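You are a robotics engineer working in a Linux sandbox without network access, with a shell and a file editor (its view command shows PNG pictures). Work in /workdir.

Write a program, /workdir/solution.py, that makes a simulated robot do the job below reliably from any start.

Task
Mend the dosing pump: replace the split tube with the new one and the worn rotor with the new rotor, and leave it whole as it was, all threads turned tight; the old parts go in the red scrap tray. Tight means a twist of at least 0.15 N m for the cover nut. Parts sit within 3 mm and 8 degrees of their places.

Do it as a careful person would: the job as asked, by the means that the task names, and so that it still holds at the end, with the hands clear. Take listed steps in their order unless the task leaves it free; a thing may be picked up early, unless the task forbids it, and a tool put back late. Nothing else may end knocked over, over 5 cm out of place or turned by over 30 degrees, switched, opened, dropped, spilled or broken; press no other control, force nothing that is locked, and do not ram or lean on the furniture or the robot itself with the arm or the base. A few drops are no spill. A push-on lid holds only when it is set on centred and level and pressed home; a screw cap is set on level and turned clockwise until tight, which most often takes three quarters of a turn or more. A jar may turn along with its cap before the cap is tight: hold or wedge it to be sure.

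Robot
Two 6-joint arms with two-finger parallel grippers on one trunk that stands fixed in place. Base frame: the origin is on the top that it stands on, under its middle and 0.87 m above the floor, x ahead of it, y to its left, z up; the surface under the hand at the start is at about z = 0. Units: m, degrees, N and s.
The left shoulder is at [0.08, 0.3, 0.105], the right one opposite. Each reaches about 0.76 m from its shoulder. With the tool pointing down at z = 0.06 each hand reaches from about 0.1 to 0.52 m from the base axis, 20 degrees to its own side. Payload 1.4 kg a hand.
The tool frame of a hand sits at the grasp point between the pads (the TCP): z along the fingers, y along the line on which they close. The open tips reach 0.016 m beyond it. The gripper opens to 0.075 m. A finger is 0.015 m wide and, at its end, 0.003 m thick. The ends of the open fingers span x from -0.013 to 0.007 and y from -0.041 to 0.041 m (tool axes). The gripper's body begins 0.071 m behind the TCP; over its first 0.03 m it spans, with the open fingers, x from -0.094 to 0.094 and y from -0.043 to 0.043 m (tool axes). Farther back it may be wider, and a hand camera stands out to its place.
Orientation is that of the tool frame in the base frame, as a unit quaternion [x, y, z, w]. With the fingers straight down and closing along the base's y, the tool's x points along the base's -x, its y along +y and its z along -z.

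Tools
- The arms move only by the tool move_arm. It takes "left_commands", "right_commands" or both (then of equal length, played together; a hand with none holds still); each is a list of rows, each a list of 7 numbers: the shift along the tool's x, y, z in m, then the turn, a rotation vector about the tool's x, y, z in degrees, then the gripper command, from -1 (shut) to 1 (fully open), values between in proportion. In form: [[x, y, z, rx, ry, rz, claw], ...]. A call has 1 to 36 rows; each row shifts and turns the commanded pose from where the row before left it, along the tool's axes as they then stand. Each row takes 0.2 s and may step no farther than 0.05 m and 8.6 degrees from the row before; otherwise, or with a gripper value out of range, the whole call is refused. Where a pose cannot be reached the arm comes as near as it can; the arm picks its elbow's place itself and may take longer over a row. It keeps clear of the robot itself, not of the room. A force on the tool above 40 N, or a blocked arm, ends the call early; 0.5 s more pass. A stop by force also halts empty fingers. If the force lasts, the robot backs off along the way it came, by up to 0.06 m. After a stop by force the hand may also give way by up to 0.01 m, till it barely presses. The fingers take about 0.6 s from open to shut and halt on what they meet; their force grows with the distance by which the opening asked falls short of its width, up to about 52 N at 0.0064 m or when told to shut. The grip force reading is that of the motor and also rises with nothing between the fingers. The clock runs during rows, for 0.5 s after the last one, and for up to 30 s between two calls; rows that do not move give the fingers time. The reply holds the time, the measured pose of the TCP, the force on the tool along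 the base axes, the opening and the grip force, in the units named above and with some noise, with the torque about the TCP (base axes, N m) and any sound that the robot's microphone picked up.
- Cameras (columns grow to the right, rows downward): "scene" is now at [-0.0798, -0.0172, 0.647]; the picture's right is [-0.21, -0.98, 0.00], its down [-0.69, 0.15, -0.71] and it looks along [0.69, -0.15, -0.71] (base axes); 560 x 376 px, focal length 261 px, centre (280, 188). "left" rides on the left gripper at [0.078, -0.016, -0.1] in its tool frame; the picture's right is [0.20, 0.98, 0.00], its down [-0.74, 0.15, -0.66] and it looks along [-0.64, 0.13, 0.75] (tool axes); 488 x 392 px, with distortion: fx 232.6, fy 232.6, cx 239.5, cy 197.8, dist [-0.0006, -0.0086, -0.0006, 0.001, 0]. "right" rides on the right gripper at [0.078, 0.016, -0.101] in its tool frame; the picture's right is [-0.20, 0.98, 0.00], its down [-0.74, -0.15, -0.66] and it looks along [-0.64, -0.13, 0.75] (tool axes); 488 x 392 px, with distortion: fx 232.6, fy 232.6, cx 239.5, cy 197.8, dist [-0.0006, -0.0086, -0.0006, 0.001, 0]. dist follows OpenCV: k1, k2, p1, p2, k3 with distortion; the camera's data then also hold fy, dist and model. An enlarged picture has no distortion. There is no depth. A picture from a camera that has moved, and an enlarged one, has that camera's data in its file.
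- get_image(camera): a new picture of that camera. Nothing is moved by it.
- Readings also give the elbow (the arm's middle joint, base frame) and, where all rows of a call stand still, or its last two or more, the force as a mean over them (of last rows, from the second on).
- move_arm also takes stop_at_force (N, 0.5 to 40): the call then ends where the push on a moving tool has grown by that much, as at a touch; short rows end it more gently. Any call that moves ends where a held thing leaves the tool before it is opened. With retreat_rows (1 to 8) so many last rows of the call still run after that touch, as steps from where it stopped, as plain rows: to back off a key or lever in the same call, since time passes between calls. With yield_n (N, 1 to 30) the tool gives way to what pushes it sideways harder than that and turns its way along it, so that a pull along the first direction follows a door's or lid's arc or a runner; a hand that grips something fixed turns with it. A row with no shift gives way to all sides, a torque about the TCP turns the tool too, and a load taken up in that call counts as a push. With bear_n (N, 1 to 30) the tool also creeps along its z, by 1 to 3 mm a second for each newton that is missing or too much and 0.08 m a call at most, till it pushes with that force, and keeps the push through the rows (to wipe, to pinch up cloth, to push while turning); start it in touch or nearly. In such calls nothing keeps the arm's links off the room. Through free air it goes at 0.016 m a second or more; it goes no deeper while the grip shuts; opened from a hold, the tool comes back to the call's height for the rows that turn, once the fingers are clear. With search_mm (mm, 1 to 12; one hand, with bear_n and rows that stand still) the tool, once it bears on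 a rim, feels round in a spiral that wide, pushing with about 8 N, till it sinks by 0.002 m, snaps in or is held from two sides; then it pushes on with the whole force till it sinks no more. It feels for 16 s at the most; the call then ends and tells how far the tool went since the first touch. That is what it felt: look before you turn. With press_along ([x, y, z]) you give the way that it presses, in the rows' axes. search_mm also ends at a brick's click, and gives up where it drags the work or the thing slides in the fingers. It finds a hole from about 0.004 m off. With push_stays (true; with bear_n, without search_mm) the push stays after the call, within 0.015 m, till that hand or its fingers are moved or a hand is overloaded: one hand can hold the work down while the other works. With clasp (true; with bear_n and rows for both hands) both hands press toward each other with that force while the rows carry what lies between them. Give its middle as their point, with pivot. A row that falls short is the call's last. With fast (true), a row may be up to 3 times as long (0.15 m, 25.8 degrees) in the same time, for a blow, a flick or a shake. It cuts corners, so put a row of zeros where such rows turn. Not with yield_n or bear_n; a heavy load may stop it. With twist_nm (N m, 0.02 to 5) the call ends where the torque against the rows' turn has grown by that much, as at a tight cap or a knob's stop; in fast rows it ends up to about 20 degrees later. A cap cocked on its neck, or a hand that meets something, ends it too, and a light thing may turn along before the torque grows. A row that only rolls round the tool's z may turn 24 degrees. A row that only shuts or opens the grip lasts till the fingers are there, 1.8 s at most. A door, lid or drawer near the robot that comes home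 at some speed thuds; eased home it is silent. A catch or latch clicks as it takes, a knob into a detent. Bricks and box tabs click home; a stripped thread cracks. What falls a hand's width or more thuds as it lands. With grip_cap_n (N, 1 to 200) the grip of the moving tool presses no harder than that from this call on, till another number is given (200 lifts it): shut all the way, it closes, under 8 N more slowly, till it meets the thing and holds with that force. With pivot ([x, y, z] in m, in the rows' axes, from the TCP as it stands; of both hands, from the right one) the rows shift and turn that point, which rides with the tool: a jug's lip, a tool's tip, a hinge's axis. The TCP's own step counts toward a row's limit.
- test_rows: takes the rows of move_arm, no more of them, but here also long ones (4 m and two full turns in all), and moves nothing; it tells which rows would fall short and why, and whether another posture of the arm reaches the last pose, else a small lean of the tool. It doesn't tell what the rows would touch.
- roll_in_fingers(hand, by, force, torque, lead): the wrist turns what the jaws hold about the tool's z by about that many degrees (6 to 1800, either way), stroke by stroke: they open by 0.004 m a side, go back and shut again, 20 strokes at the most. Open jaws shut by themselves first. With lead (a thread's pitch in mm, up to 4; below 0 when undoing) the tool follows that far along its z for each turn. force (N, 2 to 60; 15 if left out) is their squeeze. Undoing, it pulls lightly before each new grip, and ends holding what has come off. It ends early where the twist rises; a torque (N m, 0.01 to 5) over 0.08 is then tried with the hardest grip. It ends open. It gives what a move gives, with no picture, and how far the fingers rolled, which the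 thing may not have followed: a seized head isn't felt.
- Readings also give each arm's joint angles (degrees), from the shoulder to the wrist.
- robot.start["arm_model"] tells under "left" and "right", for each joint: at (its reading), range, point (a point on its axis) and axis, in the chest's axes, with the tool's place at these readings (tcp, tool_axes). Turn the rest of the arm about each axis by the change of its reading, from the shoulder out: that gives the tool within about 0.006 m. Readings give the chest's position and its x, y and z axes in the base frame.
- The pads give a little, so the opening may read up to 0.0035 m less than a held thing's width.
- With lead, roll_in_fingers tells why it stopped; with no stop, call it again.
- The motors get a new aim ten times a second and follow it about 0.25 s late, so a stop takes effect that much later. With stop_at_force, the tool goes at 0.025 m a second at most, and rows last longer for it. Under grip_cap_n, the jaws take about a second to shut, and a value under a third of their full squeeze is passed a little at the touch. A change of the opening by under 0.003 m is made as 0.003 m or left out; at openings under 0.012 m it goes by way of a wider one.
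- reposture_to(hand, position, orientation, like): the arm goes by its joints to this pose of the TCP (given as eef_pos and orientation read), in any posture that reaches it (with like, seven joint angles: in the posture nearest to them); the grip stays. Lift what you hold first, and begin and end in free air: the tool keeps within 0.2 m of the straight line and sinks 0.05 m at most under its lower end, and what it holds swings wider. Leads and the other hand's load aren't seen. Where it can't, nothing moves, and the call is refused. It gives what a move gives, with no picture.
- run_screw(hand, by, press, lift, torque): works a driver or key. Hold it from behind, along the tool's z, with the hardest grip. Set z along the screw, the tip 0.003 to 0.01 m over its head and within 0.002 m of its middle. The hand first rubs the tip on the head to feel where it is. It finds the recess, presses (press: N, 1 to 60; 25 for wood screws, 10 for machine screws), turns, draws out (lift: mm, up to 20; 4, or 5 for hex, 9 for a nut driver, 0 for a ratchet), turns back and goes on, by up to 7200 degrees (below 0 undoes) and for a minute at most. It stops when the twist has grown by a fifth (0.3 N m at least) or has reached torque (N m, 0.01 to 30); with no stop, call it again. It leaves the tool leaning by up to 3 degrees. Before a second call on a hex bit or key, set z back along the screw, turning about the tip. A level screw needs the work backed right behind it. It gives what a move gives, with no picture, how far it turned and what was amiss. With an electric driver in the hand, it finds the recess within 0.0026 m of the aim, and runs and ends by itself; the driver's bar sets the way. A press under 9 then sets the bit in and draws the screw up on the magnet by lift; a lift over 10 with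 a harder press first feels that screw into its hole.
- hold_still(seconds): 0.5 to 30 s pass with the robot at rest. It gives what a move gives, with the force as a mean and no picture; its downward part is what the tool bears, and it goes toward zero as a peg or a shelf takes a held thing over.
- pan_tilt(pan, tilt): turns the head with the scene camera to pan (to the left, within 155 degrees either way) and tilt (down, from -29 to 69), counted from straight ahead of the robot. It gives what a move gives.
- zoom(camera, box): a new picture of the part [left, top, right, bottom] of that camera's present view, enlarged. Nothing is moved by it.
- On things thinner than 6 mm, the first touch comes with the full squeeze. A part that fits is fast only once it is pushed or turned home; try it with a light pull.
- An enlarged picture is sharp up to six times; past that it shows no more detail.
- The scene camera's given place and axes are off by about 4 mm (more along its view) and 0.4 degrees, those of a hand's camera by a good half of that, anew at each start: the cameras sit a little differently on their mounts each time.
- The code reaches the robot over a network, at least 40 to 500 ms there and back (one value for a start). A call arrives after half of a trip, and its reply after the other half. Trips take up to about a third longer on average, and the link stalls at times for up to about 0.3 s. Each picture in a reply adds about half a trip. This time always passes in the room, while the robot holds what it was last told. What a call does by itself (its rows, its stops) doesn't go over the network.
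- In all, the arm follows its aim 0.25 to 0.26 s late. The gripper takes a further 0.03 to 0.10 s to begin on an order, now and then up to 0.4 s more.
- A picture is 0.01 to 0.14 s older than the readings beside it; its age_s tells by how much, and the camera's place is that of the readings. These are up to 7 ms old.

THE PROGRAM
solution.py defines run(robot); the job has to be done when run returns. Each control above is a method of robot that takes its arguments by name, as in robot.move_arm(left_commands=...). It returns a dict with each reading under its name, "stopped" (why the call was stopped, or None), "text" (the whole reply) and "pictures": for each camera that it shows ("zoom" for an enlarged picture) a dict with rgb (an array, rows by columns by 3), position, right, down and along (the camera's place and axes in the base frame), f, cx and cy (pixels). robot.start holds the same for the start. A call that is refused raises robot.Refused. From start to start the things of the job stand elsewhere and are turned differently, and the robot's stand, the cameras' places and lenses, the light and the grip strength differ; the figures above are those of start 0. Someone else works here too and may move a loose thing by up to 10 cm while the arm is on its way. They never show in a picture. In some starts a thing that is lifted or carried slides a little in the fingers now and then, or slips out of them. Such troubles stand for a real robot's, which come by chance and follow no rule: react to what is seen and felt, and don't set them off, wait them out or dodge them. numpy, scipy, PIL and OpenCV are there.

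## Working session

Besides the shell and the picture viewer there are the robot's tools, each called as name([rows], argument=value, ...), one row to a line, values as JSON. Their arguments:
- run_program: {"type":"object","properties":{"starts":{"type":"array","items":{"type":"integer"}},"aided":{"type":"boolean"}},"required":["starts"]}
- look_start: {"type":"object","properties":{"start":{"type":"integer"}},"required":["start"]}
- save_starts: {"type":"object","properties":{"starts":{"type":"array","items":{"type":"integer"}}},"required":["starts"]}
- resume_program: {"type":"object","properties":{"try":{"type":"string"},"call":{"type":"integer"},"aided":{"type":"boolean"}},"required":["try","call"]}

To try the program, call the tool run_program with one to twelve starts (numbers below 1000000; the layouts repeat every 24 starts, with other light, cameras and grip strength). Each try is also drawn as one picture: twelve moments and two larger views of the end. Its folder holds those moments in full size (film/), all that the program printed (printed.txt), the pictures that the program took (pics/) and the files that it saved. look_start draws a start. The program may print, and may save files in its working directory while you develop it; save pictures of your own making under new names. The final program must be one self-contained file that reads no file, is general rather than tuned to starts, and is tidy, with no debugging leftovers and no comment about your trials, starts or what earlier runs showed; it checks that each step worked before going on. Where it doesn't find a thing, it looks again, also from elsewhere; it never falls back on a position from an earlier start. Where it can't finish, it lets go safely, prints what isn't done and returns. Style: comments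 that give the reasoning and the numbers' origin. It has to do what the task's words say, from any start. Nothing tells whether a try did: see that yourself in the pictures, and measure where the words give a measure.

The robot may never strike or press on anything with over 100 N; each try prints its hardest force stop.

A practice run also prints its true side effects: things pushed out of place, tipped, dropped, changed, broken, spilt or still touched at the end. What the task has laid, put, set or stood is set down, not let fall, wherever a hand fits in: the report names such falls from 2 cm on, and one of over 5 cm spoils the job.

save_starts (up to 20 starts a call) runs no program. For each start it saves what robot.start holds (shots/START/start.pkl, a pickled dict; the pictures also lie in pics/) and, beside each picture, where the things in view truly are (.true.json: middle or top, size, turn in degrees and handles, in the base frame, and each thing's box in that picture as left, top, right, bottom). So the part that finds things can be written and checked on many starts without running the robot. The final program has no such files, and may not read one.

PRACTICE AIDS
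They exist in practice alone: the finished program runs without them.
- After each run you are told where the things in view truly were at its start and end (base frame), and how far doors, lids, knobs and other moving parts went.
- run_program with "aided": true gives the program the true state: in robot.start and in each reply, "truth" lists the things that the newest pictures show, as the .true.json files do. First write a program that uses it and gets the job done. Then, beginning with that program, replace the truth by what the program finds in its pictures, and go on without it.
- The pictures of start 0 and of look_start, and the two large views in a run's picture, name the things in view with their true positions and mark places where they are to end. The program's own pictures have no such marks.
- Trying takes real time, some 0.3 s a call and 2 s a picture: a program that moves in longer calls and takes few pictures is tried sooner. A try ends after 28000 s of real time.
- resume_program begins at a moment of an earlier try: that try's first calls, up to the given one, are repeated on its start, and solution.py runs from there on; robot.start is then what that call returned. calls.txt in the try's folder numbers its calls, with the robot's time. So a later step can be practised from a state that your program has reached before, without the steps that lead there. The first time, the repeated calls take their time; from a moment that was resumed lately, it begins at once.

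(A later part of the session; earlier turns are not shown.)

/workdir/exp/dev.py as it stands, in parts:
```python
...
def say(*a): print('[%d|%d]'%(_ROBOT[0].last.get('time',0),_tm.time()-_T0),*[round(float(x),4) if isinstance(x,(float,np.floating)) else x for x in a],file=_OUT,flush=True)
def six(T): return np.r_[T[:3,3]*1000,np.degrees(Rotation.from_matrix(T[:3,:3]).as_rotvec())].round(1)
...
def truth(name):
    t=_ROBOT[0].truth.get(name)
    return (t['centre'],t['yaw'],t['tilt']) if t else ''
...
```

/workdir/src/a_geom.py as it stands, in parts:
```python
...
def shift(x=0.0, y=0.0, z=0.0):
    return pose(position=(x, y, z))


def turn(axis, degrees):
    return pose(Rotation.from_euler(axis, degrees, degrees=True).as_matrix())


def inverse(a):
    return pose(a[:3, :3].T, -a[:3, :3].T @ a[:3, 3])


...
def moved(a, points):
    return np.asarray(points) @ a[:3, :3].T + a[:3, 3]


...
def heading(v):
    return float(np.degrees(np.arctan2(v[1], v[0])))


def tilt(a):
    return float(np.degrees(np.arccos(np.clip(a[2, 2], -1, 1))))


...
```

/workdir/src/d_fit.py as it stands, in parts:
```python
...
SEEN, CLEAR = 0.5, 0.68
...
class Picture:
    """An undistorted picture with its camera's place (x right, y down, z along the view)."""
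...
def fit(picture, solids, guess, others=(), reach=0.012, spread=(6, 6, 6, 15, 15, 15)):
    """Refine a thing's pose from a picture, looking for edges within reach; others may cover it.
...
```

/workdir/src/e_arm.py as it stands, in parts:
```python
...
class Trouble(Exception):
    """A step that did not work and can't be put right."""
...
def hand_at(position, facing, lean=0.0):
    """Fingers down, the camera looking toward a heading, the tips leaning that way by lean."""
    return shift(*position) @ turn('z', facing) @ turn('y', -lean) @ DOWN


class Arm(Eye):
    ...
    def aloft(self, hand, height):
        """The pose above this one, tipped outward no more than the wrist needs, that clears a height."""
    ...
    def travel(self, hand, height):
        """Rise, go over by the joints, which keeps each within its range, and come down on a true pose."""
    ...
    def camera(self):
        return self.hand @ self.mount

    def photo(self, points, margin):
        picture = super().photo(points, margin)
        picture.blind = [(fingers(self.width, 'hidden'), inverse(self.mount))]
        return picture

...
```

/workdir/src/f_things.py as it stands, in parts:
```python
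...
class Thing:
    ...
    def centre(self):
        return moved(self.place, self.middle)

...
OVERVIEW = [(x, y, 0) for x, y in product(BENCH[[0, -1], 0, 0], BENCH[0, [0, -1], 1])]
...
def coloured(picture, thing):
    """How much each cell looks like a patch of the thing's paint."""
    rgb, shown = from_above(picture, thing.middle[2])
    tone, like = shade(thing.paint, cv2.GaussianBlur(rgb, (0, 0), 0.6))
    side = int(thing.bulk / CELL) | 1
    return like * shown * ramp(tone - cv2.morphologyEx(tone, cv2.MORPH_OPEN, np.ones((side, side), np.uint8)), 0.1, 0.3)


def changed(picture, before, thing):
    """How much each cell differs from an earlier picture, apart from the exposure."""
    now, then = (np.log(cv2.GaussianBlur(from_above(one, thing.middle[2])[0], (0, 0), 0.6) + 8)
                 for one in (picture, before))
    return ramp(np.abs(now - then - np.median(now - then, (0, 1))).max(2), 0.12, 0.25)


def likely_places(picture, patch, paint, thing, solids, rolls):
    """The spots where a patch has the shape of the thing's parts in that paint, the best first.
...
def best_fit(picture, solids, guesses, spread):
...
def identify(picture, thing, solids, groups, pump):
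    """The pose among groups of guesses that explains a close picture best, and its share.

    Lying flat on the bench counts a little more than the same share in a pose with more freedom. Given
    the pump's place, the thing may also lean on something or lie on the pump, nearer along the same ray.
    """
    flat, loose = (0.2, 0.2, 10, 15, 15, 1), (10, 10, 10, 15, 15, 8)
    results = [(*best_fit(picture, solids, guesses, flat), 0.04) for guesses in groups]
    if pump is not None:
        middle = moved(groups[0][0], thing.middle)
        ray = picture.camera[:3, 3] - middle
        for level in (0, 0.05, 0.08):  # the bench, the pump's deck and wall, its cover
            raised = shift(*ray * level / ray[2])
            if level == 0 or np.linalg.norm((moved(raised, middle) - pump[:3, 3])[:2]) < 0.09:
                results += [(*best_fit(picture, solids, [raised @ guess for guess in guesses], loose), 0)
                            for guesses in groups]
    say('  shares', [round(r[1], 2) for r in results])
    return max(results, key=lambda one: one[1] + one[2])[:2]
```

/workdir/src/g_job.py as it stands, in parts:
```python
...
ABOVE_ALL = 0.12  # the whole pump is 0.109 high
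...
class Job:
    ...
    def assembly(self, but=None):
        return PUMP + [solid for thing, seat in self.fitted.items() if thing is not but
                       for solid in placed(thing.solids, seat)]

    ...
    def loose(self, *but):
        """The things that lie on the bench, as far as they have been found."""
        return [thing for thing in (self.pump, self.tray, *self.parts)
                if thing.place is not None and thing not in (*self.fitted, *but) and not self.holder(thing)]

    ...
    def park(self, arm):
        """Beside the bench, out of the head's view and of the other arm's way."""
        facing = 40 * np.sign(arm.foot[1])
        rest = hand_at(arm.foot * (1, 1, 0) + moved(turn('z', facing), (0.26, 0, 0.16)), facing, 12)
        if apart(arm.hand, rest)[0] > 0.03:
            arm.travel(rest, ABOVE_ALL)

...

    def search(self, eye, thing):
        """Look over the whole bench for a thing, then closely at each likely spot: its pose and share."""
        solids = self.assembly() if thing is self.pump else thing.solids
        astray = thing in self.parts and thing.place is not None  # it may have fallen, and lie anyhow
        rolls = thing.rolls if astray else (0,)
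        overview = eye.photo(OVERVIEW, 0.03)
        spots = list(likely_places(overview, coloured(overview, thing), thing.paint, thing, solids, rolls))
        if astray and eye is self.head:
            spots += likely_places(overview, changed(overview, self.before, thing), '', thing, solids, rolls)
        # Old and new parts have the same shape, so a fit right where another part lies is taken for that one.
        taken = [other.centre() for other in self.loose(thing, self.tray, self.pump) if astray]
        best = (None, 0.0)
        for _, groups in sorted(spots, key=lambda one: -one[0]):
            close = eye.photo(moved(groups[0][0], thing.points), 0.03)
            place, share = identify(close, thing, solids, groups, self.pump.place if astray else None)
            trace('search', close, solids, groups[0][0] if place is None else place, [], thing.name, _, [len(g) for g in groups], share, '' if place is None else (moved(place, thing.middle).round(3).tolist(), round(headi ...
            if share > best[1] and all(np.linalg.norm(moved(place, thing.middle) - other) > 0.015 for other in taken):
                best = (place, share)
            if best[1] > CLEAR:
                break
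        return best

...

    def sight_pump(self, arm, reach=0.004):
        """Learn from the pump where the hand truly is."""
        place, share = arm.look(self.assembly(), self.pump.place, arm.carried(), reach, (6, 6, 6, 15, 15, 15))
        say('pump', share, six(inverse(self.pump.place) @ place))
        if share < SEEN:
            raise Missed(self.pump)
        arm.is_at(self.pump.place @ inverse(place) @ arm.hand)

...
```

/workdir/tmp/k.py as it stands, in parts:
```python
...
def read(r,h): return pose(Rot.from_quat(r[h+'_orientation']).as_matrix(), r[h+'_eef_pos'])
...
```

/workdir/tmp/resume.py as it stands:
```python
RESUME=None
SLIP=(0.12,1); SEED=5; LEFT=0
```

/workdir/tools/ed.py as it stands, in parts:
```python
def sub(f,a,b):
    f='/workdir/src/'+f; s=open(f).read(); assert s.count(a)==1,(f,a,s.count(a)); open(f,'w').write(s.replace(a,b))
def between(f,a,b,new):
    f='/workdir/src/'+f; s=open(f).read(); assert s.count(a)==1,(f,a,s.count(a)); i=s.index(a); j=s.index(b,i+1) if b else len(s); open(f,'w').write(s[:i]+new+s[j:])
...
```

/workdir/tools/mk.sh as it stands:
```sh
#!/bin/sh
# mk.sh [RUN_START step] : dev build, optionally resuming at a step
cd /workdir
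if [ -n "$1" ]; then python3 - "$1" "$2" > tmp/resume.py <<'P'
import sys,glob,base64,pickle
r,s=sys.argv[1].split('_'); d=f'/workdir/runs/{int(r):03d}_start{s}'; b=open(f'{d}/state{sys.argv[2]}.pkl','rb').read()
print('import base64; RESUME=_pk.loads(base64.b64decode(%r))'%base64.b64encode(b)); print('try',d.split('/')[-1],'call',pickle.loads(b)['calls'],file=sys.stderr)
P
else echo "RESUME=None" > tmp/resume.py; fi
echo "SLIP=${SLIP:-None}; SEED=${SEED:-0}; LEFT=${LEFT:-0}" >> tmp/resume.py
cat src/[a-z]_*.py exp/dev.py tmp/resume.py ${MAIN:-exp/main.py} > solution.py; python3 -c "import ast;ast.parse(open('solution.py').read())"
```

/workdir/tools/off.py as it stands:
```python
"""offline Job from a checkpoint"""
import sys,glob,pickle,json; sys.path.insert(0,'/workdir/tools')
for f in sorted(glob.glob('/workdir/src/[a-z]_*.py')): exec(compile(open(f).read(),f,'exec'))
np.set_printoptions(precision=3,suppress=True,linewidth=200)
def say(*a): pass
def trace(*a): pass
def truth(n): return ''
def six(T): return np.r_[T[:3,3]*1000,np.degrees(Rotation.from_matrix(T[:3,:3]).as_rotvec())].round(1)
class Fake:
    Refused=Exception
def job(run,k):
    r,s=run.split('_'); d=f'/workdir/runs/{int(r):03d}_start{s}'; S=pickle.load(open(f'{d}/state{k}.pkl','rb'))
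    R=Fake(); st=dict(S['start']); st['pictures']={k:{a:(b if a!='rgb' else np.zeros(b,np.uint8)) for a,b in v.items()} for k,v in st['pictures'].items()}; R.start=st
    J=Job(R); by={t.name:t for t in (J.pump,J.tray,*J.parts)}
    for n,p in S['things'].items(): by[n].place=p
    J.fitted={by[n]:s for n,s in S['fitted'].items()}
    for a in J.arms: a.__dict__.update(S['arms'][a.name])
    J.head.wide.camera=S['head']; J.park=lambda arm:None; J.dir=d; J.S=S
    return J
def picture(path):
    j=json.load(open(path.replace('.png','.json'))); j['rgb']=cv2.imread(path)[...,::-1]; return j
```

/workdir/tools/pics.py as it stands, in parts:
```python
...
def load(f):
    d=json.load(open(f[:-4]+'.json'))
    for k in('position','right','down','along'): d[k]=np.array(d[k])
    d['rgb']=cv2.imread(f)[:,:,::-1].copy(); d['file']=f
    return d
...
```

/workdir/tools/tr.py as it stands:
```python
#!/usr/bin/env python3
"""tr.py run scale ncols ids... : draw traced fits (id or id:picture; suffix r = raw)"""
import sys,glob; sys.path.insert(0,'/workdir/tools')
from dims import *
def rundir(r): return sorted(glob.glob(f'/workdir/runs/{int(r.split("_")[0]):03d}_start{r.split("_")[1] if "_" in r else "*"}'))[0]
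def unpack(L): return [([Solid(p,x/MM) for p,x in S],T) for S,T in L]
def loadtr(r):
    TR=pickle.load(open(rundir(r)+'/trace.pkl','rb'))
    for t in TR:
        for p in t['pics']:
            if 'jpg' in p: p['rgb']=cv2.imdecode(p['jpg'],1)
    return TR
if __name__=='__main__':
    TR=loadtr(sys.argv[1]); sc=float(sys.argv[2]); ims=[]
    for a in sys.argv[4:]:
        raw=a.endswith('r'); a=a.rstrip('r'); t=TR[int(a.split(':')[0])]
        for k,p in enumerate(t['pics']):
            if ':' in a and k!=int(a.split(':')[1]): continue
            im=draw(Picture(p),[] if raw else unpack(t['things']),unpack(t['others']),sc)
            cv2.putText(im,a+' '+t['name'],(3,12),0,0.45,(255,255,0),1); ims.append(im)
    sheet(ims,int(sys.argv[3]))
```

```bash
cd /workdir/tools; python3 tr.py 34_70 0.7 4 19 20 20r 21 27 29 31 33; ls ../runs/034_start70
```

```text
calls.txt
film
film.png
log.pkl
out.txt
pics
printed.txt
solution.py
state0.pkl
state1.pkl
state2.pkl
trace.pkl
```

View /workdir/tmp/m.png

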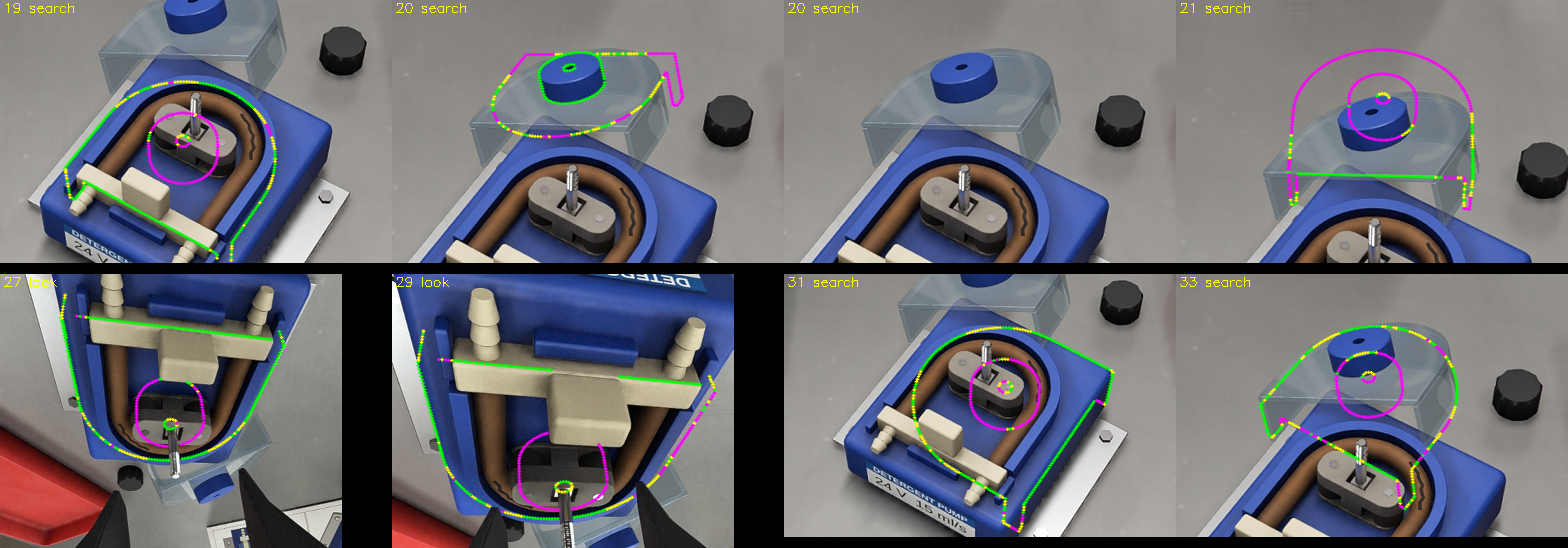

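```bash
cd /workdir/tools; ls; grep -l "search" *.py; cat ../exp/main.py; ls ../runs/034_start70/pics | head -80 | tr '\n' ' '; head -30 ../runs/034_start70/calls.txt; du -sh ../runs; df -h /workdir | tail -1
```

```text
bb.py
d1.py
d2.py
d3.py
d3b.py
d3c.py
d4.py
d5.py
d6.py
dims.py
ed.py
em.py
final.sh
lf.py
mk.sh
mont.py
nutd.py
o.sh
off.py
p25.py
pics.py
q1.py
q10.py
q11.py
q12.py
q13.py
q14.py
q15.py
q16.py
q17.py
q2.py
q20.py
q3.py
q4.py
q5.py
q6.py
q7.py
q8.py
q9.py
reach.py
refit.py
skew.py
skew2.py
sum.py
tr.py
q12.py
q2.py
q20.py
q9.py
skew.py
def _state(J):
    d=dict(things={t.name:t.place for t in (J.pump,J.tray,*J.parts)},fitted={t.name:s for t,s in J.fitted.items()},ready=[a.name for a in J.ready],
           arms={a.name:{k:getattr(a,k) for k in('mount','offset','skew','jaw','aim','reading','angles','width')} for a in J.arms},head=J.head.wide.camera,before=J.before and dict(jpg=cv2.imencode('.jpg',J.before.rgb.astype(np.uint8),[1,92])[1],f=J.before.f,cx=J.before.centre[0],cy=J.before.centre[1]))
    st={k:v for k,v in J.robot.start.items() if k!='truth'}
    st['pictures']={k:{a:(b if a!='rgb' else b.shape) for a,b in v.items()} for k,v in st['pictures'].items()}
    d['start']=st; d['truth']=J.robot.truth; d['calls']=len(J.robot.items)-1+(RESUME['calls'] if RESUME else 0)
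    return d
def checkpoint(J,steps):
    R=J.robot
    if _JOB[0] is None:
        _JOB[0]=J; _RNG[0]=np.random.default_rng(int(abs(R.start['right_eef_pos'][2]*1e4+R.start['pictures']['scene']['position'][0]*1e6))+SEED)
        if RESUME:
            by={t.name:t for t in (J.pump,J.tray,*J.parts)}; del steps[:RESUME['step']]
            for n,p in RESUME['things'].items(): by[n].place=p
            J.fitted={by[n]:s for n,s in RESUME['fitted'].items()}; J.ready={a for a in J.arms if a.name in RESUME['ready']}
            for a in J.arms: a.__dict__.update(RESUME['arms'][a.name])
            J.head.wide.camera=RESUME['head']; b=RESUME.get('before')
            if b: J.before=Picture(dict(b,rgb=cv2.imdecode(b['jpg'],1),right=(1,0,0),down=(0,1,0),along=(0,0,1),position=(0,0,0))); J.before.camera=RESUME['head']; J.latest=J.before
    k=len(J.steps())-len(steps); d=_state(J); d['step']=k; _pk.dump(d,open('state%d.pkl'%k,'wb')); say('=== STEP',k,steps[0][0],'after call',d['calls'])
def main(R):
    if RESUME:
        st=dict(RESUME['start']); st['pictures']={k:{a:(b if a!='rgb' else np.zeros(b,np.uint8)) for a,b in v.items()} for k,v in st['pictures'].items()}
        R.start=st; R.truth.update(RESUME['truth'])
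    _run(R)
    say('END',*[(n,truth(n)) for n in('dosing pump','new tube','new rotor','pump cover','cover nut')])
if LEFT: Job.turner=lambda self:self.left
000_left.json 000_left.png 000_right.json 000_right.png 000_scene.json 000_scene.png 002_scene.json 002_scene.png 006_zoom.json 006_zoom.png 007_zoom.json 007_zoom.png 008_zoom.json 008_zoom.png 009_zoom.json 009_zoom.png 010_zoom.json 010_zoom.png 011_zoom.json 011_zoom.png 013_zoom.json 013_zoom.png 014_zoom.json 014_zoom.png 015_zoom.json 015_zoom.png 018_zoom.json 018_zoom.png 019_zoom.json 019_zoom.png 025_zoom.json 025_zoom.png 028_zoom.json 028_zoom.png 034_zoom.json 034_zoom.png 042_zoom.json 042_zoom.png 070_zoom.json 070_zoom.png 092_zoom.json 092_zoom.png 120_zoom.json 120_zoom.png 145_zoom.json 145_zoom.png 148_zoom.json 148_zoom.png 157_zoom.json 157_zoom.png 161_zoom.json 161_zoom.png 166_zoom.json 166_zoom.png 170_zoom.json 170_zoom.png 174_zoom.json 174_zoom.png 183_zoom.json 183_zoom.png 184_zoom.json 184_zoom.png 185_zoom.json 185_zoom.png 187_zoom.json 187_zoom.png 189_zoom.json 189_zoom.png 191_zoom.json 191_zoom.png 193_zoom.json 193_zoom.png 195_zoom.json 195_zoom.png 196_zoom.json 196_zoom.png 198_zoom.json 198_zoom.png 203_zoom.json 203_zoom.png 1 1.3 s pan_tilt
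2 1.6 s get_image
3 4.3 s move_arm
4 7.0 s move_arm
5 7.3 s zoom
6 8.9 s zoom
7 10.0 s zoom
8 11.1 s zoom
9 11.6 s zoom
10 12.6 s zoom
11 13.2 s zoom
12 13.9 s zoom
13 16.0 s zoom
14 20.6 s move_arm
15 20.9 s zoom
16 21.4 s zoom
17 24.0 s move_arm
18 25.3 s move_arm
19 26.3 s move_arm
20 27.2 s move_arm
21 27.6 s zoom
22 29.9 s move_arm
23 30.9 s move_arm
24 31.2 s zoom
25 33.7 s move_arm
26 34.7 s move_arm
27 35.6 s move_arm
28 36.6 s move_arm
29 36.9 s zoom
30 38.8 s move_arm
5.6G	../runs
/dev/vda        252G  7.1G   75G   9% /
```

```bash
cd /workdir/tools; cat q12.py; echo ----; cat q9.py; cd ..; for d in runs/02[3-9]* runs/03*; do if [ -f $d/out.txt ]; then grep -H -E "LOST|MISSED .*(sight|set_upright)" $d/out.txt | grep -v "MISSED None" | sed -E 's/runs\///; s/\/out.txt:\[[0-9]+\|[0-9]+\]//; s/ < [a-z_]+//g' | cut -c1-100; fi; done | grep LOST | awk '{print}' | wc -l;  for d in runs/02[3-9]* runs/03*; do if [ -f $d/out.txt ]; then grep -H -E "LOST" $d/out.txt | sed -E 's/runs\///; s/\/out.txt:\[[0-9]+\|[0-9]+\]//' | grep -v ", 0)$" | cut -c1-100; fi; done
```

```text
"""replay head searches for fallen parts"""
from off import *
import re,time
from multiprocessing import Pool
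def cases():
    for dd in sorted(glob.glob('/workdir/runs/02[4-9]_start*')+glob.glob('/workdir/runs/03[0-9]_start*')):
        try: L=open(dd+'/out.txt').read().split('\n')
        except: continue
        first=False; step=0; seen=set()
        for l in L:
            m=re.search(r'=== STEP (\d)',l)
            if m: step=int(m[1])
            if 'MISSED' in l: first=True
            m=re.search(r'#(\d+) search (\w+ \w+) .*\(\[(.*?)\], (.*?), (\d+)\)$',l)
            if m and first:
                first=False
                if m[2] in sys.argv[1].split(',') and m[3] not in seen and not seen.add(m[3]): yield dd,step,int(m[1]),m[2],np.array(m[3].split(','),float),float(m[4]),int(m[5])
def one(c):
    dd,step,n,name,pos,yaw,tl=c; r=dd.split('/')[-1]; J=job('%d_%s'%(int(r[:3]),r.split('start')[1]),step); t=next(x for x in J.parts if x.name==name)
    T=pickle.load(open(dd+'/trace.pkl','rb'))[n]; q=T['pics'][0]; pic=Picture(dict(q,rgb=cv2.imdecode(q['jpg'],1)))
    t.place=shift(*pos)
    spots=list(likely_places(pic,coloured(pic,t),t.paint,t,t.solids,t.rolls))
    if not spots: return 'none'
    groups=max(spots,key=lambda s:s[0])[1]; out=[]
    sys.modules['off'].say=lambda *a:out.append(a[1:]) if 1 else 0
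    place,share=identify(pic,t,t.solids,groups,J.pump.place)
    if place is None: return r+' nothing'
    return '%s #%d %s true %s %d | %s %d %.2f %s %s'%(r,n,name,pos,tl,((moved(place,t.middle)-pos)*1000).round(),tilt(place),share,'' if abs(tilt(place)-tl)<30 else 'WRONG',out if abs(tilt(place)-tl)>=30 else '')
if __name__=='__main__':
    cv2.setNumThreads(1)
    for o in Pool(2).imap(one,list(cases())): print(o,flush=True)
----
from tr import *
ims=[]
TR=loadtr('23_77'); k=[i for i,t in enumerate(TR) if t['name']=='search'][5]
ims.append(draw(Picture(TR[k]['pics'][0]),[],[],0.8))
t=loadtr('23_74')[18]; ims.append(draw(Picture(t['pics'][0]),[],[],0.8))
for s in (72,73,75,78,80,83):
    f=sorted(glob.glob('../runs/023_start%d/pics/*zoom.png'%s))[0]; ims.append(cv2.resize(cv2.imread(f)[...,::-1],None,fx=0.8,fy=0.8))
sheet(ims,4)
92
023_start77 LOST new rotor ([0.27, 0.071, 0.016], 87.0, 98)
024_start100 LOST split tube ([0.307, -0.07, 0.073], -82.0, 18)
024_start106 LOST cover nut ([0.473, -0.184, 0.009], -153.0, 180)
024_start73 LOST cover nut ([0.415, -0.141, 0.009], 66.0, 180)
024_start74 LOST cover nut ([0.334, -0.385, 0.014], -31.0, 90)
024_start77 LOST new tube ([0.301, 0.078, 0.025], -135.0, 3)
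024_start96 LOST split tube ([0.36, -0.172, 0.039], 28.0, 20)
024_start96 LOST new rotor ([0.314, 0.215, 0.014], -155.0, 90)
024_start99 LOST new tube ([0.387, 0.058, 0.037], -38.0, 22)
024_start99 LOST new rotor ([0.428, 0.3, 0.018], 164.0, 68)
026_start101 LOST new tube ([0.385, 0.165, 0.025], -148.0, 6)
026_start102 LOST pump cover ([0.302, -0.181, 0.026], -89.0, 4)
026_start103 LOST cover nut ([0.328, -0.127, 0.009], -24.0, 180)
026_start103 LOST new rotor ([0.351, 0.061, 0.01], 19.0, 90)
026_start105 LOST cover nut ([0.357, -0.147, 0.009], 48.0, 180)
026_start105 LOST split tube ([0.214, 0.007, 0.067], -107.0, 5)
026_start105 LOST new tube ([0.349, 0.189, 0.024], -26.0, 5)
026_start106 LOST cover nut ([0.546, -0.159, 0.009], 121.0, 180)
026_start107 LOST cover nut ([0.227, -0.157, 0.014], -75.0, 158)
026_start73 LOST cover nut ([0.406, -0.111, 0.013], -77.0, 18)
026_start96 LOST split tube ([0.36, -0.175, 0.039], 27.0, 20)
026_start97 LOST worn rotor ([0.458, -0.219, 0.014], -46.0, 90)
026_start97 LOST new rotor ([0.375, 0.1, 0.01], -47.0, 90)
026_start98 LOST cover nut ([0.32, -0.317, 0.014], 84.0, 90)
026_start98 LOST worn rotor ([0.314, -0.092, 0.065], -32.0, 18)
026_start99 LOST new tube ([0.38, 0.057, 0.038], -40.0, 24)
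026_start99 LOST pump cover ([0.374, -0.175, 0.029], 142.0, 161)
032_start47 LOST pump cover ([0.269, -0.015, 0.095], -112.0, 18)
033_start190 LOST new rotor ([0.276, 0.186, 0.014], -84.0, 14)
034_start60 LOST split tube ([0.381, -0.197, 0.042], 167.0, 27)
034_start60 LOST new rotor ([0.32, 0.141, 0.014], -94.0, 90)
034_start62 LOST new tube ([0.333, 0.048, 0.072], -83.0, 16)
034_start63 LOST split tube ([0.329, -0.05, 0.073], -94.0, 10)
034_start67 LOST new tube ([0.393, 0.126, 0.026], 13.0, 11)
034_start67 LOST pump cover ([0.376, -0.015, 0.033], -103.0, 13)
034_start68 LOST cover nut ([0.503, -0.137, 0.009], 173.0, 180)
034_start70 LOST pump cover ([0.407, -0.014, 0.041], -109.0, 26)
034_start71 LOST new tube ([0.408, 0.174, 0.034], 17.0, 12)
```

```bash
cd /workdir/tools; cat > q21.py <<'E'
from off import *
import time
J=job('34_70',2); t=J.cover
TR=pickle.load(open(J.dir+'/trace.pkl','rb'))
for n in (19,20,21,33,35):
    q=TR[n]['pics'][0]; P=Picture(dict(q,rgb=cv2.imdecode(q['jpg'],1)))
    pl=P.camera@TR[n]['things'][0][1]
    t0=time.time()
    res=[fit(P,t.solids,pl@turn('z',y),reach=0.008,spread=(10,10,10,15,15,8)) for y in range(0,360,20)]
    print(n,[round(s,2) for _,s in res],round(time.time()-t0,1))
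    b=max(res,key=lambda r:r[1]); print('   ',moved(b[0],t.middle),heading(b[0][:3,0]),tilt(b[0]),b[1])
E
OMP_NUM_THREADS=1 python3 q21.py; cat ../src/a_geom.py ../src/b_solids.py
```

```text
19 [0.52, 0.33, 0.34, 0.33, 0.3, 0.4, 0.34, 0.34, 0.28, 0.37, 0.34, 0.33, 0.34, 0.36, 0.37, 0.34, 0.3, 0.33] 3.4
    [ 0.296 -0.007  0.065] -122.92298582891877 1.373340311015417 0.5235568284988403
20 [0.5, 0.53, 0.51, 0.54, 0.62, 0.5, 0.53, 0.56, 0.57, 0.79, 0.59, 0.54, 0.53, 0.53, 0.55, 0.53, 0.56, 0.52] 2.9
    [ 0.41  -0.018  0.042] -109.2611946979017 25.80552379243524 0.7905645966529846
21 [0.27, 0.22, 0.23, 0.21, 0.21, 0.24, 0.25, 0.26, 0.27, 0.25, 0.25, 0.24, 0.26, 0.25, 0.23, 0.21, 0.28, 0.25] 3.5
    [ 0.436 -0.016  0.023] -129.94429444544033 2.6287996035272303 0.28372126817703247
33 [0.41, 0.32, 0.3, 0.28, 0.27, 0.31, 0.33, 0.26, 0.21, 0.23, 0.47, 0.28, 0.25, 0.33, 0.25, 0.28, 0.34, 0.32] 2.8
    [ 0.404 -0.015  0.042] 75.8212669890443 26.333816759509553 0.4665616452693939
35 [0.57, 0.55, 0.54, 0.53, 0.64, 0.63, 0.56, 0.51, 0.53, 0.53, 0.55, 0.52, 0.52, 0.48, 0.48, 0.48, 0.48, 0.5] 3.3
    [ 0.41  -0.019  0.042] -118.35646611400882 26.27291534986277 0.6356979608535767
from collections import namedtuple
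from contextlib import suppress
from itertools import groupby, product, takewhile

import cv2
import numpy as np
from scipy.ndimage import gaussian_filter1d
from scipy.spatial import ConvexHull
from scipy.spatial.transform import Rotation

MM = 0.001
UP = np.array([0.0, 0.0, 1.0])


# ----------------------------------------------------------------------------------------------
# Poses are 4 x 4 matrices, lengths are metres, angles are degrees.
# ----------------------------------------------------------------------------------------------

def pose(rotation=np.eye(3), position=(0, 0, 0)):
    out = np.eye(4)
    out[:3, :3] = rotation
    out[:3, 3] = position
    return out


def shift(x=0.0, y=0.0, z=0.0):
    return pose(position=(x, y, z))


def turn(axis, degrees):
    return pose(Rotation.from_euler(axis, degrees, degrees=True).as_matrix())


def inverse(a):
    return pose(a[:3, :3].T, -a[:3, :3].T @ a[:3, 3])


def rigid(a):
    """The same pose without the rounding errors that would grow from one look to the next."""
    return pose(Rotation.from_matrix(a[:3, :3]).as_matrix(), a[:3, 3])


def moved(a, points):
    return np.asarray(points) @ a[:3, :3].T + a[:3, 3]


def unit(v):
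    return v / np.maximum(np.linalg.norm(v, axis=-1, keepdims=True), 1e-12)


def wrap(degrees, period=360.0):
    return (degrees + period / 2) % period - period / 2


def heading(v):
    return float(np.degrees(np.arctan2(v[1], v[0])))


def tilt(a):
    return float(np.degrees(np.arccos(np.clip(a[2, 2], -1, 1))))


def apart(a, b):
    """Distance and angle between two poses."""
    angle = Rotation.from_matrix(a[:3, :3].T @ b[:3, :3]).magnitude()
    return float(np.linalg.norm(a[:3, 3] - b[:3, 3])), float(np.degrees(angle))


def straight(start, end, step, swing):
    """Evenly spaced poses that lead from start to end, by no more than step and swing at a time."""
    distance, angle = apart(start, end)
    count = int(max(distance / step, angle / swing)) + 1
    spin = Rotation.from_matrix(end[:3, :3] @ start[:3, :3].T).as_rotvec()
    return [pose(Rotation.from_rotvec(spin * k).as_matrix() @ start[:3, :3], start[:3, 3] + (end - start)[:3, 3] * k)
            for k in np.arange(1, count + 1) / count]


# ----------------------------------------------------------------------------------------------
# Shapes. A thing is a list of convex solids, each of one paint, given in millimetres.
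# ----------------------------------------------------------------------------------------------

class Solid:
    def __init__(self, paint, points):
        self.paint = paint
        self.points = np.asarray(points, float) * MM
        planes = ConvexHull(self.points).equations
        self.planes = planes[np.unique(planes.round(6), axis=0, return_index=True)[1]]
        self.centre = self.points.mean(0)
        self.radius = np.linalg.norm(self.points - self.centre, axis=1).max()

    def entry(self, eye, rays):
        """Which unit rays from the eye enter the solid, and how far along."""
        to = self.centre - eye
        near = np.flatnonzero(to @ to - (rays @ to) ** 2 < self.radius ** 2)
        slope = rays[near] @ self.planes[:, :3].T
        at = -(self.planes[:, :3] @ eye + self.planes[:, 3]) / np.where(slope == 0, 1e-12, slope)
        enter = np.where(slope < 0, at, -np.inf).max(1)
        leave = np.where(slope >= 0, at, np.inf).min(1)
        hit = (enter < leave) & (enter > 0)
        return near[hit], enter[hit]

    def gap(self, points):
        """How far points lie outside the solid, at least; below zero inside it."""
        return (points @ self.planes[:, :3].T + self.planes[:, 3]).max(1)


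def block(paint, x, y, z):
    return Solid(paint, list(product(x, y, z)))


def slab(paint, x, y, z, corner, bevel, arc=5):
    """A block with its upright edges rounded by corner and the rest by bevel."""
    points = []
    for quarter, (sx, sy) in enumerate(((1, 1), (0, 1), (0, 0), (1, 0))):
        middle = np.array([x[sx] - (2 * sx - 1) * corner, y[sy] - (2 * sy - 1) * corner])
        for a, b in product(np.radians(90 * quarter + np.linspace(0, 90, arc)), np.radians((0, 30, 60, 90))):
            px, py = middle + (corner - bevel * (1 - np.cos(b))) * np.array([np.cos(a), np.sin(a)])
            points += [(px, py, z[0] + bevel * (1 - np.sin(b))), (px, py, z[1] - bevel * (1 - np.sin(b)))]
    return Solid(paint, np.unique(np.round(points, 6), axis=0))


def disc(paint, x, y, radius, z, bevel=0.0):
    return slab(paint, (x - radius, x + radius), (y - radius, y + radius), z, radius, bevel, arc=9)


def pipe(paint, path, radii):
    """Round pieces along a level path, with one radius for each of its points."""
    path = np.asarray(path, float)
    across = unit(np.cross(np.gradient(path, axis=0), UP))
    a = np.radians(np.arange(0, 360, 20))[:, None]
    rings = [p + r * (np.cos(a) * side + np.sin(a) * UP) for p, side, r in zip(path, across, radii)]
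    return [Solid(paint, np.vstack(pair)) for pair in zip(rings, rings[1:])]


def horseshoe(radius, end, step):
    """A half circle on the side of +y with two straight legs down to y = end."""
    bend = [(radius * np.cos(a), radius * np.sin(a)) for a in np.radians(np.arange(0, 181, step))]
    return [(radius, end), *bend, (-radius, end)]


def placed(solids, at):
    return [Solid(s.paint, moved(at, s.points) / MM) for s in solids]


def corners(solids):
    return np.vstack([s.points for s in solids])
```

```bash
cd /workdir/tools; cat > q22.py <<'E'
import re,glob,numpy as np,collections
first=collections.defaultdict(list); ast=collections.defaultdict(list); fal=collections.defaultdict(list)
for d in sorted(glob.glob('/workdir/runs/02[5-9]_start*')+glob.glob('/workdir/runs/03*_start*')):
    try: L=open(d+'/out.txt').read().split('\n')
    except: continue
    step=0; grp=collections.defaultdict(list)
    for l in L:
        m=re.search(r'=== STEP (\d)',l)
        if m: step=int(m[1])
        m=re.search(r'^\[(\d+)\|\d+\] #(\d+) search (\w+ \w+) [\d.]+ \[.*?\] ([\d.]+) \(\[(.*?)\], (.*?), (\d+)\) \(\[(.*?)\], (.*?), (\d+)\)$',l)
        if m:
            err=np.linalg.norm(np.array(m[5].split(','),float)-np.array(m[8].split(','),float)); dt=abs(int(m[7])-int(m[10]))
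            grp[(step,int(m[1])//15,m[3])].append((float(m[4]),err<0.03 and dt<30,d[-12:],m[2]))
    for (step,_,name),v in grp.items():
        b=max(v)
        (first if step==0 else ast if b[1] else fal)[name].append(b[0] if b[1] else b)
for T,n in((first,'first'),(ast,'astray'),(fal,'false')):
    for k,v in T.items(): print(n,k,len(v),sorted(v,key=lambda x:x if isinstance(x,float) else x[0])[:12])
E
python3 q22.py
```

```text
first dosing pump 52 [0.56, 0.61, 0.69, 0.73, 0.74, 0.76, 0.78, 0.79, 0.8, 0.8, 0.8, 0.81]
first scrap tray 53 [0.46, 0.65, 0.66, 0.67, 0.68, 0.71, 0.71, 0.71, 0.72, 0.74, 0.74, 0.74]
first new tube 52 [0.57, 0.61, 0.62, 0.65, 0.73, 0.75, 0.76, 0.78, 0.79, 0.84, 0.89, 0.9]
first new rotor 52 [0.68, 0.69, 0.69, 0.7, 0.7, 0.73, 0.73, 0.74, 0.75, 0.76, 0.78, 0.78]
astray pump cover 24 [0.63, 0.69, 0.71, 0.72, 0.74, 0.74, 0.76, 0.77, 0.78, 0.78, 0.78, 0.8]
astray split tube 9 [0.39, 0.58, 0.59, 0.62, 0.68, 0.72, 0.73, 0.81, 0.97]
astray new tube 20 [0.79, 0.82, 0.83, 0.83, 0.91, 0.94, 0.94, 0.95, 0.96, 0.96, 0.96, 0.97]
astray cover nut 40 [0.56, 0.57, 0.75, 0.75, 0.79, 0.85, 0.85, 0.86, 0.87, 0.88, 0.88, 0.89]
astray new rotor 29 [0.78, 0.81, 0.84, 0.85, 0.85, 0.86, 0.86, 0.87, 0.87, 0.88, 0.88, 0.88]
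astray worn rotor 6 [0.83, 0.86, 0.88, 0.9, 0.91, 0.96]
false cover nut 5 [(0.74, False, '/026_start73', '25'), (0.76, False, '/026_start73', '19'), (0.76, False, '/026_start73', '28'), (0.77, False, '/026_start73', '31'), (0.78, False, '/026_start73', '22')]
false new tube 10 [(0.35, np.False_, '/026_start99', '105'), (0.37, np.False_, '/026_start99', '60'), (0.37, np.False_, '/026_start99', '73'), (0.37, np.False_, '/026_start99', '94'), (0.38, np.False_, '/026_start99', '83'), (0.74, np.False_, '/026_start99', '68'), (0.78, np.False_, '/026_start99', '80'), (0.82, np.False_, '/026_start99', '114'), (0.89, np.False_, '/026_start99', '91'), (0.89, np.False_, '/026_start99', '102')]
false pump cover 4 [(0.51, np.False_, '/034_start70', '19'), (0.51, np.False_, '/034_start70', '31'), (0.51, np.False_, '/034_start70', '43'), (0.62, np.False_, '/026_start99', '154')]
false worn rotor 2 [(0.62, np.False_, '/034_start61', '26'), (0.62, np.False_, '/034_start68', '77')]
```

```bash
cd /workdir/tools; cp -r ../src ../old/src_r34; cat ed.py; python3 - <<'E'
from ed import *
between(g,'    def search(self, eye, thing):','    def sight_pump','''    def astray(self, thing):
        """Whether a thing that is looked for may have fallen, and lie anyhow."""
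        return thing in self.parts and thing.place is not None

    def on_seat(self, eye, thing):
        """What is lost over the pump mostly slides down onto its seat, or nearly: its pose and share there."""
        within = inverse(self.pump.place) @ thing.place
        if np.hypot(*within[:2, 3]) > 0.03:
            return None, 0.0
        guess = self.pump.place @ thing.seat @ shift(z=0.003) @ turn('z', heading(within[:3, 0]))
        close = eye.photo(moved(guess, thing.points), 0.03)
        place, share = fit(close, thing.solids, guess, [(self.assembly(), self.pump.place)], 0.012, (9, 9, 9, 9, 9, 1))
        trace('seat', close, thing.solids, place, [], thing.name, share, six(inverse(guess) @ place), truth(thing.name))
        return place, share

    def search(self, eye, thing):
        """Look over the whole bench for a thing, then closely at each likely spot: its pose and share."""
        solids, astray = self.assembly() if thing is self.pump else thing.solids, self.astray(thing)
        rolls = thing.rolls if astray else (0,)
        overview = eye.photo(OVERVIEW, 0.03)
        spots = list(likely_places(overview, coloured(overview, thing), thing.paint, thing, solids, rolls))
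        if astray and eye is self.head:
            spots += likely_places(overview, changed(overview, self.before, thing), '', thing, solids, rolls)
        # Old and new parts have the same shape, so a fit right where another part lies is taken for that one.
        taken = [other.centre() for other in self.loose(thing, self.tray, self.pump) if astray]
        best = self.on_seat(eye, thing) if astray else (None, 0.0)
        for _, groups in sorted(spots, key=lambda one: -one[0]):
            if best[1] > CLEAR:
                break
            close = eye.photo(moved(groups[0][0], thing.points), 0.03)
            place, share = identify(close, thing, solids, groups, self.pump.place if astray else None)
            trace('search', close, solids, groups[0][0] if place is None else place, [], thing.name, _, [len(g) for g in groups], share, '' if place is None else (moved(place, thing.middle).round(3).tolist(), round(heading(place[:3, 0])), round(tilt(place))), truth(thing.name))
            if share > best[1] and all(np.linalg.norm(moved(place, thing.middle) - other) > 0.015 for other in taken):
                best = (place, share)
        return best

    def find(self, thing):
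        """Search with the head, then with each hand from its side of the bench, to see behind things.

        With all the poses open to a fallen thing, the pump's edges can pass for it; so that needs a clear fit.
        """
        best = (None, SEEN)
        for eye in (self.head, *self.arms):
            for arm in self.arms:
                self.park(arm)
            if eye in self.arms:
                side = np.sign(eye.foot[1])
                eye.travel(eye.aloft(hand_at((0.38, 0.22 * side, 0), -75 * side), 0.17), ABOVE_ALL)
            best = max(best, self.search(eye, thing), key=lambda one: one[1])
            if best[1] > (CLEAR if self.astray(thing) else SEEN):
                break
        if best[0] is None:
            raise Trouble('the %s is not to be found' % thing.name)
        thing.place = best[0]

''')
sub(t,'''    say('  shares', [round(r[1], 2) for r in results])
    return max(results, key=lambda one: one[1] + one[2])[:2]''','''    say('  shares', [round(r[1], 2) for r in results])
    place, share, _ = max(results, key=lambda one: one[1] + one[2])
    if 0 < share < CLEAR and tilt(place) > 8:  # a round knob shows how its thing leans, but not how it is turned
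        turned = [place @ turn('z', yaw) for yaw in range(0, thing.period, 15)]
        return max((place, share), best_fit(picture, solids, turned, loose), key=lambda one: one[1])
    return place, share''')
E
sed -i "s/res=\[fit(P,thing.solids,guess,\[(J.assembly(),J.pump.place)\],0.012,sp) for sp in .*/res=[fit(P,thing.solids,guess@shift(z=0.003),[(J.assembly(),J.pump.place)],0.012,(9,9,9,9,9,1))]; thing.place=res[0][0]; print('     grasps',len(J.grasps(thing,thing.place,[thing.place],LEANS)),end='')/" q20.py; OMP_NUM_THREADS=1 python3 q20.py | cut -c1-120 | awk 'NR<200' | grep -v "^3\|^2" | head -50
```

```text
def sub(f,a,b):
    f='/workdir/src/'+f; s=open(f).read(); assert s.count(a)==1,(f,a,s.count(a)); open(f,'w').write(s.replace(a,b))
def between(f,a,b,new):
    f='/workdir/src/'+f; s=open(f).read(); assert s.count(a)==1,(f,a,s.count(a)); i=s.index(a); j=s.index(b,i+1) if b else len(s); open(f,'w').write(s[:i]+new+s[j:])
g='g_job.py'; e='e_arm.py'; t='f_things.py'; d='d_fit.py'
     grasps 7    24 1.0 [(0.9, [-0.2, -2.1, 3.2, -0.4, -0.1, 0.4])]
     grasps 7    25 1.0 [(0.9, [-0.3, -2.1, 3.2, -0.5, -0.0, 0.4])]
     grasps 7    26 1.0 [(0.9, [-0.2, -2.1, 3.2, -0.5, -0.1, 0.3])]
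     grasps 7    27 1.0 [(0.88, [-0.3, -2.0, 3.2, -0.3, -0.0, 0.4])]
     grasps 6    30 0.8 [(0.86, [-0.4, -1.6, 2.9, 0.1, 0.3, 0.8])]
     grasps 7    31 1.0 [(0.88, [-0.3, -2.0, 3.2, -0.3, 0.0, 0.5])]
     grasps 4    74 1.0 [(0.89, [-0.3, -2.8, 2.6, -0.1, 0.1, -0.9])]
     grasps 4    75 1.0 [(0.89, [-0.2, -2.8, 2.7, -0.0, 0.3, -0.7])]
     grasps 4    76 1.0 [(0.89, [-0.2, -2.8, 2.6, 0.0, 0.2, -0.8])]
     grasps 4    77 1.0 [(0.89, [-0.3, -2.8, 2.6, -0.0, 0.2, -0.8])]
     grasps 4    81 1.0 [(0.89, [-0.2, -2.8, 2.6, -0.1, 0.2, -0.8])]
     grasps 14    26 0.98 [(0.91, [-0.4, -1.8, 2.6, 0.3, -0.1, 0.2])]
     grasps 11    27 1.0 [(0.91, [-0.5, -1.8, 2.5, 0.3, 0.1, 0.2])]
     grasps 11    28 1.0 [(0.9, [-0.4, -1.8, 2.4, 0.2, -0.0, 0.1])]
     grasps 11    29 1.0 [(0.92, [-0.5, -1.8, 2.4, 0.3, -0.0, 0.2])]
     grasps 11    33 1.0 [(0.89, [-0.4, -1.8, 2.4, 0.3, 0.0, 0.1])]
     grasps 10    28 1.0 [(0.88, [-2.5, -5.0, 2.9, 0.2, -0.3, -2.1])]
     grasps 10    29 0.99 [(0.88, [-2.5, -4.9, 2.9, 0.2, -0.2, -2.0])]
     grasps 10    30 1.0 [(0.89, [-2.5, -5.0, 2.9, 0.1, -0.4, -2.2])]
     grasps 10    31 1.0 [(0.9, [-2.6, -4.9, 2.9, 0.2, -0.2, -2.1])]
     grasps 10    33 1.0 [(0.91, [-2.5, -5.0, 2.9, 0.2, -0.2, -2.1])]
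     grasps 0    50 0.79 [(0.28, [5.2, -20.0, 3.1, 0.4, -3.3, -0.3])]
     grasps 9    51 1.0 [(0.31, [-1.0, -0.8, 3.0, -1.9, 1.8, -1.4])]
     grasps 0    52 1.0 [(0.34, [-3.4, 12.7, 2.5, -1.7, -2.8, 0.6])]
     grasps 25    30 0.98 [(0.75, [-0.1, -1.2, 2.3, -0.1, 0.0, 0.1])]
     grasps 22    34 1.0 [(0.97, [13.6, 4.9, 7.5, 3.3, -10.3, -7.4])]
     grasps 29    45 0.97 [(0.61, [0.9, -3.2, 2.9, -1.8, -1.8, 0.3])]
     grasps 29    46 1.0 [(0.62, [0.9, -3.1, 2.8, -1.8, -1.8, 0.3])]
     grasps 29    47 1.0 [(0.59, [0.9, -3.2, 2.9, -1.8, -1.8, 0.4])]
     grasps 29    48 0.75 [(0.63, [1.0, -3.1, 2.8, -1.6, -2.2, 1.7])]
     grasps 13    54 0.96 [(0.87, [-0.4, -1.4, 3.2, -5.0, 1.1, -1.2])]
     grasps 13    55 1.0 [(0.91, [-0.5, -1.4, 3.3, -4.9, 1.3, -1.1])]
     grasps 13    56 1.0 [(0.89, [-0.5, -1.4, 3.2, -5.0, 1.2, -1.2])]
```

```bash
cd /workdir/tools; OMP_NUM_THREADS=1 timeout 570 python3 q12.py "pump cover"
```

```text
026_start101 #30 pump cover true [ 0.322 -0.201  0.023] 0 | [-2.  3. -9.] 0 0.94  
026_start102 #25 pump cover true [ 0.302 -0.181  0.026] 4 | [-5. -5.  1.] 3 0.76  
026_start104 #19 pump cover true [ 0.43  -0.128  0.023] 0 | [ 9.  4. -5.] 3 0.81  
026_start106 #111 pump cover true [ 0.54  -0.207  0.023] 0 | [-5. -0. -4.] 0 0.86  
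026_start98 #106 pump cover true [ 0.504 -0.134  0.023] 0 | [12.  9. -9.] 3 0.86  
026_start99 #153 pump cover true [ 0.374 -0.175  0.029] 161 | [-11.  53.  42.] 1 0.31 WRONG [([0.27, 0.29, 0.31, 0.29],)]
032_start47 #19 pump cover true [ 0.269 -0.015  0.095] 18 | [-2. -0. -1.] 17 0.90  
032_start47 #70 pump cover true [ 0.497 -0.032  0.023] 0 | [-4. -1.  1.] 0 0.82  
033_start168 #75 pump cover true [ 0.543 -0.078  0.023] 0 | [-5.  1. -7.] 1 0.79  
033_start169 #91 pump cover true [ 0.535 -0.059  0.023] 0 | [ 3. -6.  1.] 0 0.82  
033_start178 #109 pump cover true [ 0.558 -0.253  0.023] 0 | [19.  3. -4.] 0 0.77  
033_start183 #81 pump cover true [ 0.553 -0.155  0.023] 0 | [1. 4. 1.] 0 0.73  
033_start184 #86 pump cover true [ 0.559 -0.124  0.023] 0 | [ 8.  9. -0.] 3 0.82  
033_start184 #90 pump cover true [ 0.532 -0.132  0.023] 0 | [10.  8. -3.] 3 0.87  
033_start187 #89 pump cover true [0.564 0.076 0.023] 0 | [ 4.  5. -6.] 0 0.83  
033_start188 #93 pump cover true [ 0.215 -0.078  0.023] 0 | [-4. -3.  2.] 0 0.97  
033_start189 #93 pump cover true [0.565 0.062 0.023] 0 | [2. 7. 2.] 0 0.77  
033_start190 #97 pump cover true [ 0.557 -0.129  0.023] 0 | [ 6. -7. -4.] 0 0.73  
033_start191 #92 pump cover true [ 0.568 -0.105  0.023] 0 | [  4.  -4. -15.] 0 0.72  
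034_start64 #23 pump cover true [ 0.486 -0.007  0.023] 0 | [ 0. -8.  1.] 0 0.76  
034_start65 #22 pump cover true [ 0.287 -0.01   0.069] 0 | [-5.  0. -9.] 0 0.69  
034_start66 #19 pump cover true [ 0.215 -0.076  0.069] 0 | [-0.  4.  0.] 0 0.93  
034_start67 #87 pump cover true [ 0.376 -0.015  0.033] 13 | [-97.  67. -11.] 1 0.37  
034_start68 #53 pump cover true [ 0.423 -0.063  0.069] 0 | [ 7.  3. -8.] 0 0.88  
034_start69 #72 pump cover true [ 0.465 -0.084  0.023] 0 | [0. 2. 2.] 0 0.86  
034_start70 #19 pump cover true [ 0.407 -0.014  0.041] 26 | [-9.  2. 36.] 5 0.49  
```

```bash
cd /workdir; SLIP="(1,1)" SEED=6 tools/mk.sh; cat tools/sum.py
```

```text
#!/usr/bin/env python3
"""sum.py run : one compact report per start"""
import re,glob,sys,numpy as np
for d in sorted(glob.glob('/workdir/runs/%03d_start*'%int(sys.argv[1])),key=lambda d:int(d.split('start')[1])):
    L=[re.sub(r' +',' ',l).replace('[ ','[') for l in open(d+'/out.txt').read().split('\n')]; out=[]; cur=''; peak=0; catches=[]; low={}; cin=0; tw=0; stops=0
    for l in L:
        t=l.split('|')[0][1:]; b=l.split('] ',1)[-1].strip()
        if b.startswith('plan'):
            cur=b.split()[2]
            if b.endswith('False'): out.append('via '+cur)
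        m=re.match(r'sink (\d+)',b)
        if m: peak=max(peak,int(m.group(1)))
        if b.startswith(('sunk','CAUGHT')):
            if peak>3: catches.append('%s>%d:%d'%(cur,float(b.split()[1])*1000,peak))
            peak=0
        m=re.match(r'(pump|(?:sight|load|seated) \w+ \w+) ([\d.]+) \[(.*?)\]',b)
        if m:
            v=np.array(m.group(3).split(),float); k=m.group(1); sh=float(m.group(2))
            if sh<0.62: low[k]=min(low.get(k,1),round(sh,2))
            if k.startswith('load') and (np.linalg.norm(v[:3])>3.5 or np.linalg.norm(v[3:])>3): out.append('%s SLID %s %s'%(t,k[5:],m.group(3)))
            if k.startswith('seated') and (np.linalg.norm(v[:3])>2 or np.linalg.norm(v[3:])>3): out.append('%s %s %s'%(t,k,m.group(3)))
        if b.startswith('cinch'): cin+=1; tw=float(b.split()[1])
        if re.match('MISSED|CRASH|LOST|CAUGHT|NOT|Not',b): out.append(t+' '+b[:130])
        if b.startswith('call'):
            if 'torque grew' in b: stops+=1
            else: out.append(t+' '+b[:110])
    print(d.split('start')[1],'| catches',' '.join(catches),'| low',low or '','| stops',stops,'cinch',cin,'%.2f'%tw)
    for o in out[:int(sys.argv[2]) if len(sys.argv)>2 else 7]: print('     ',o)
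```

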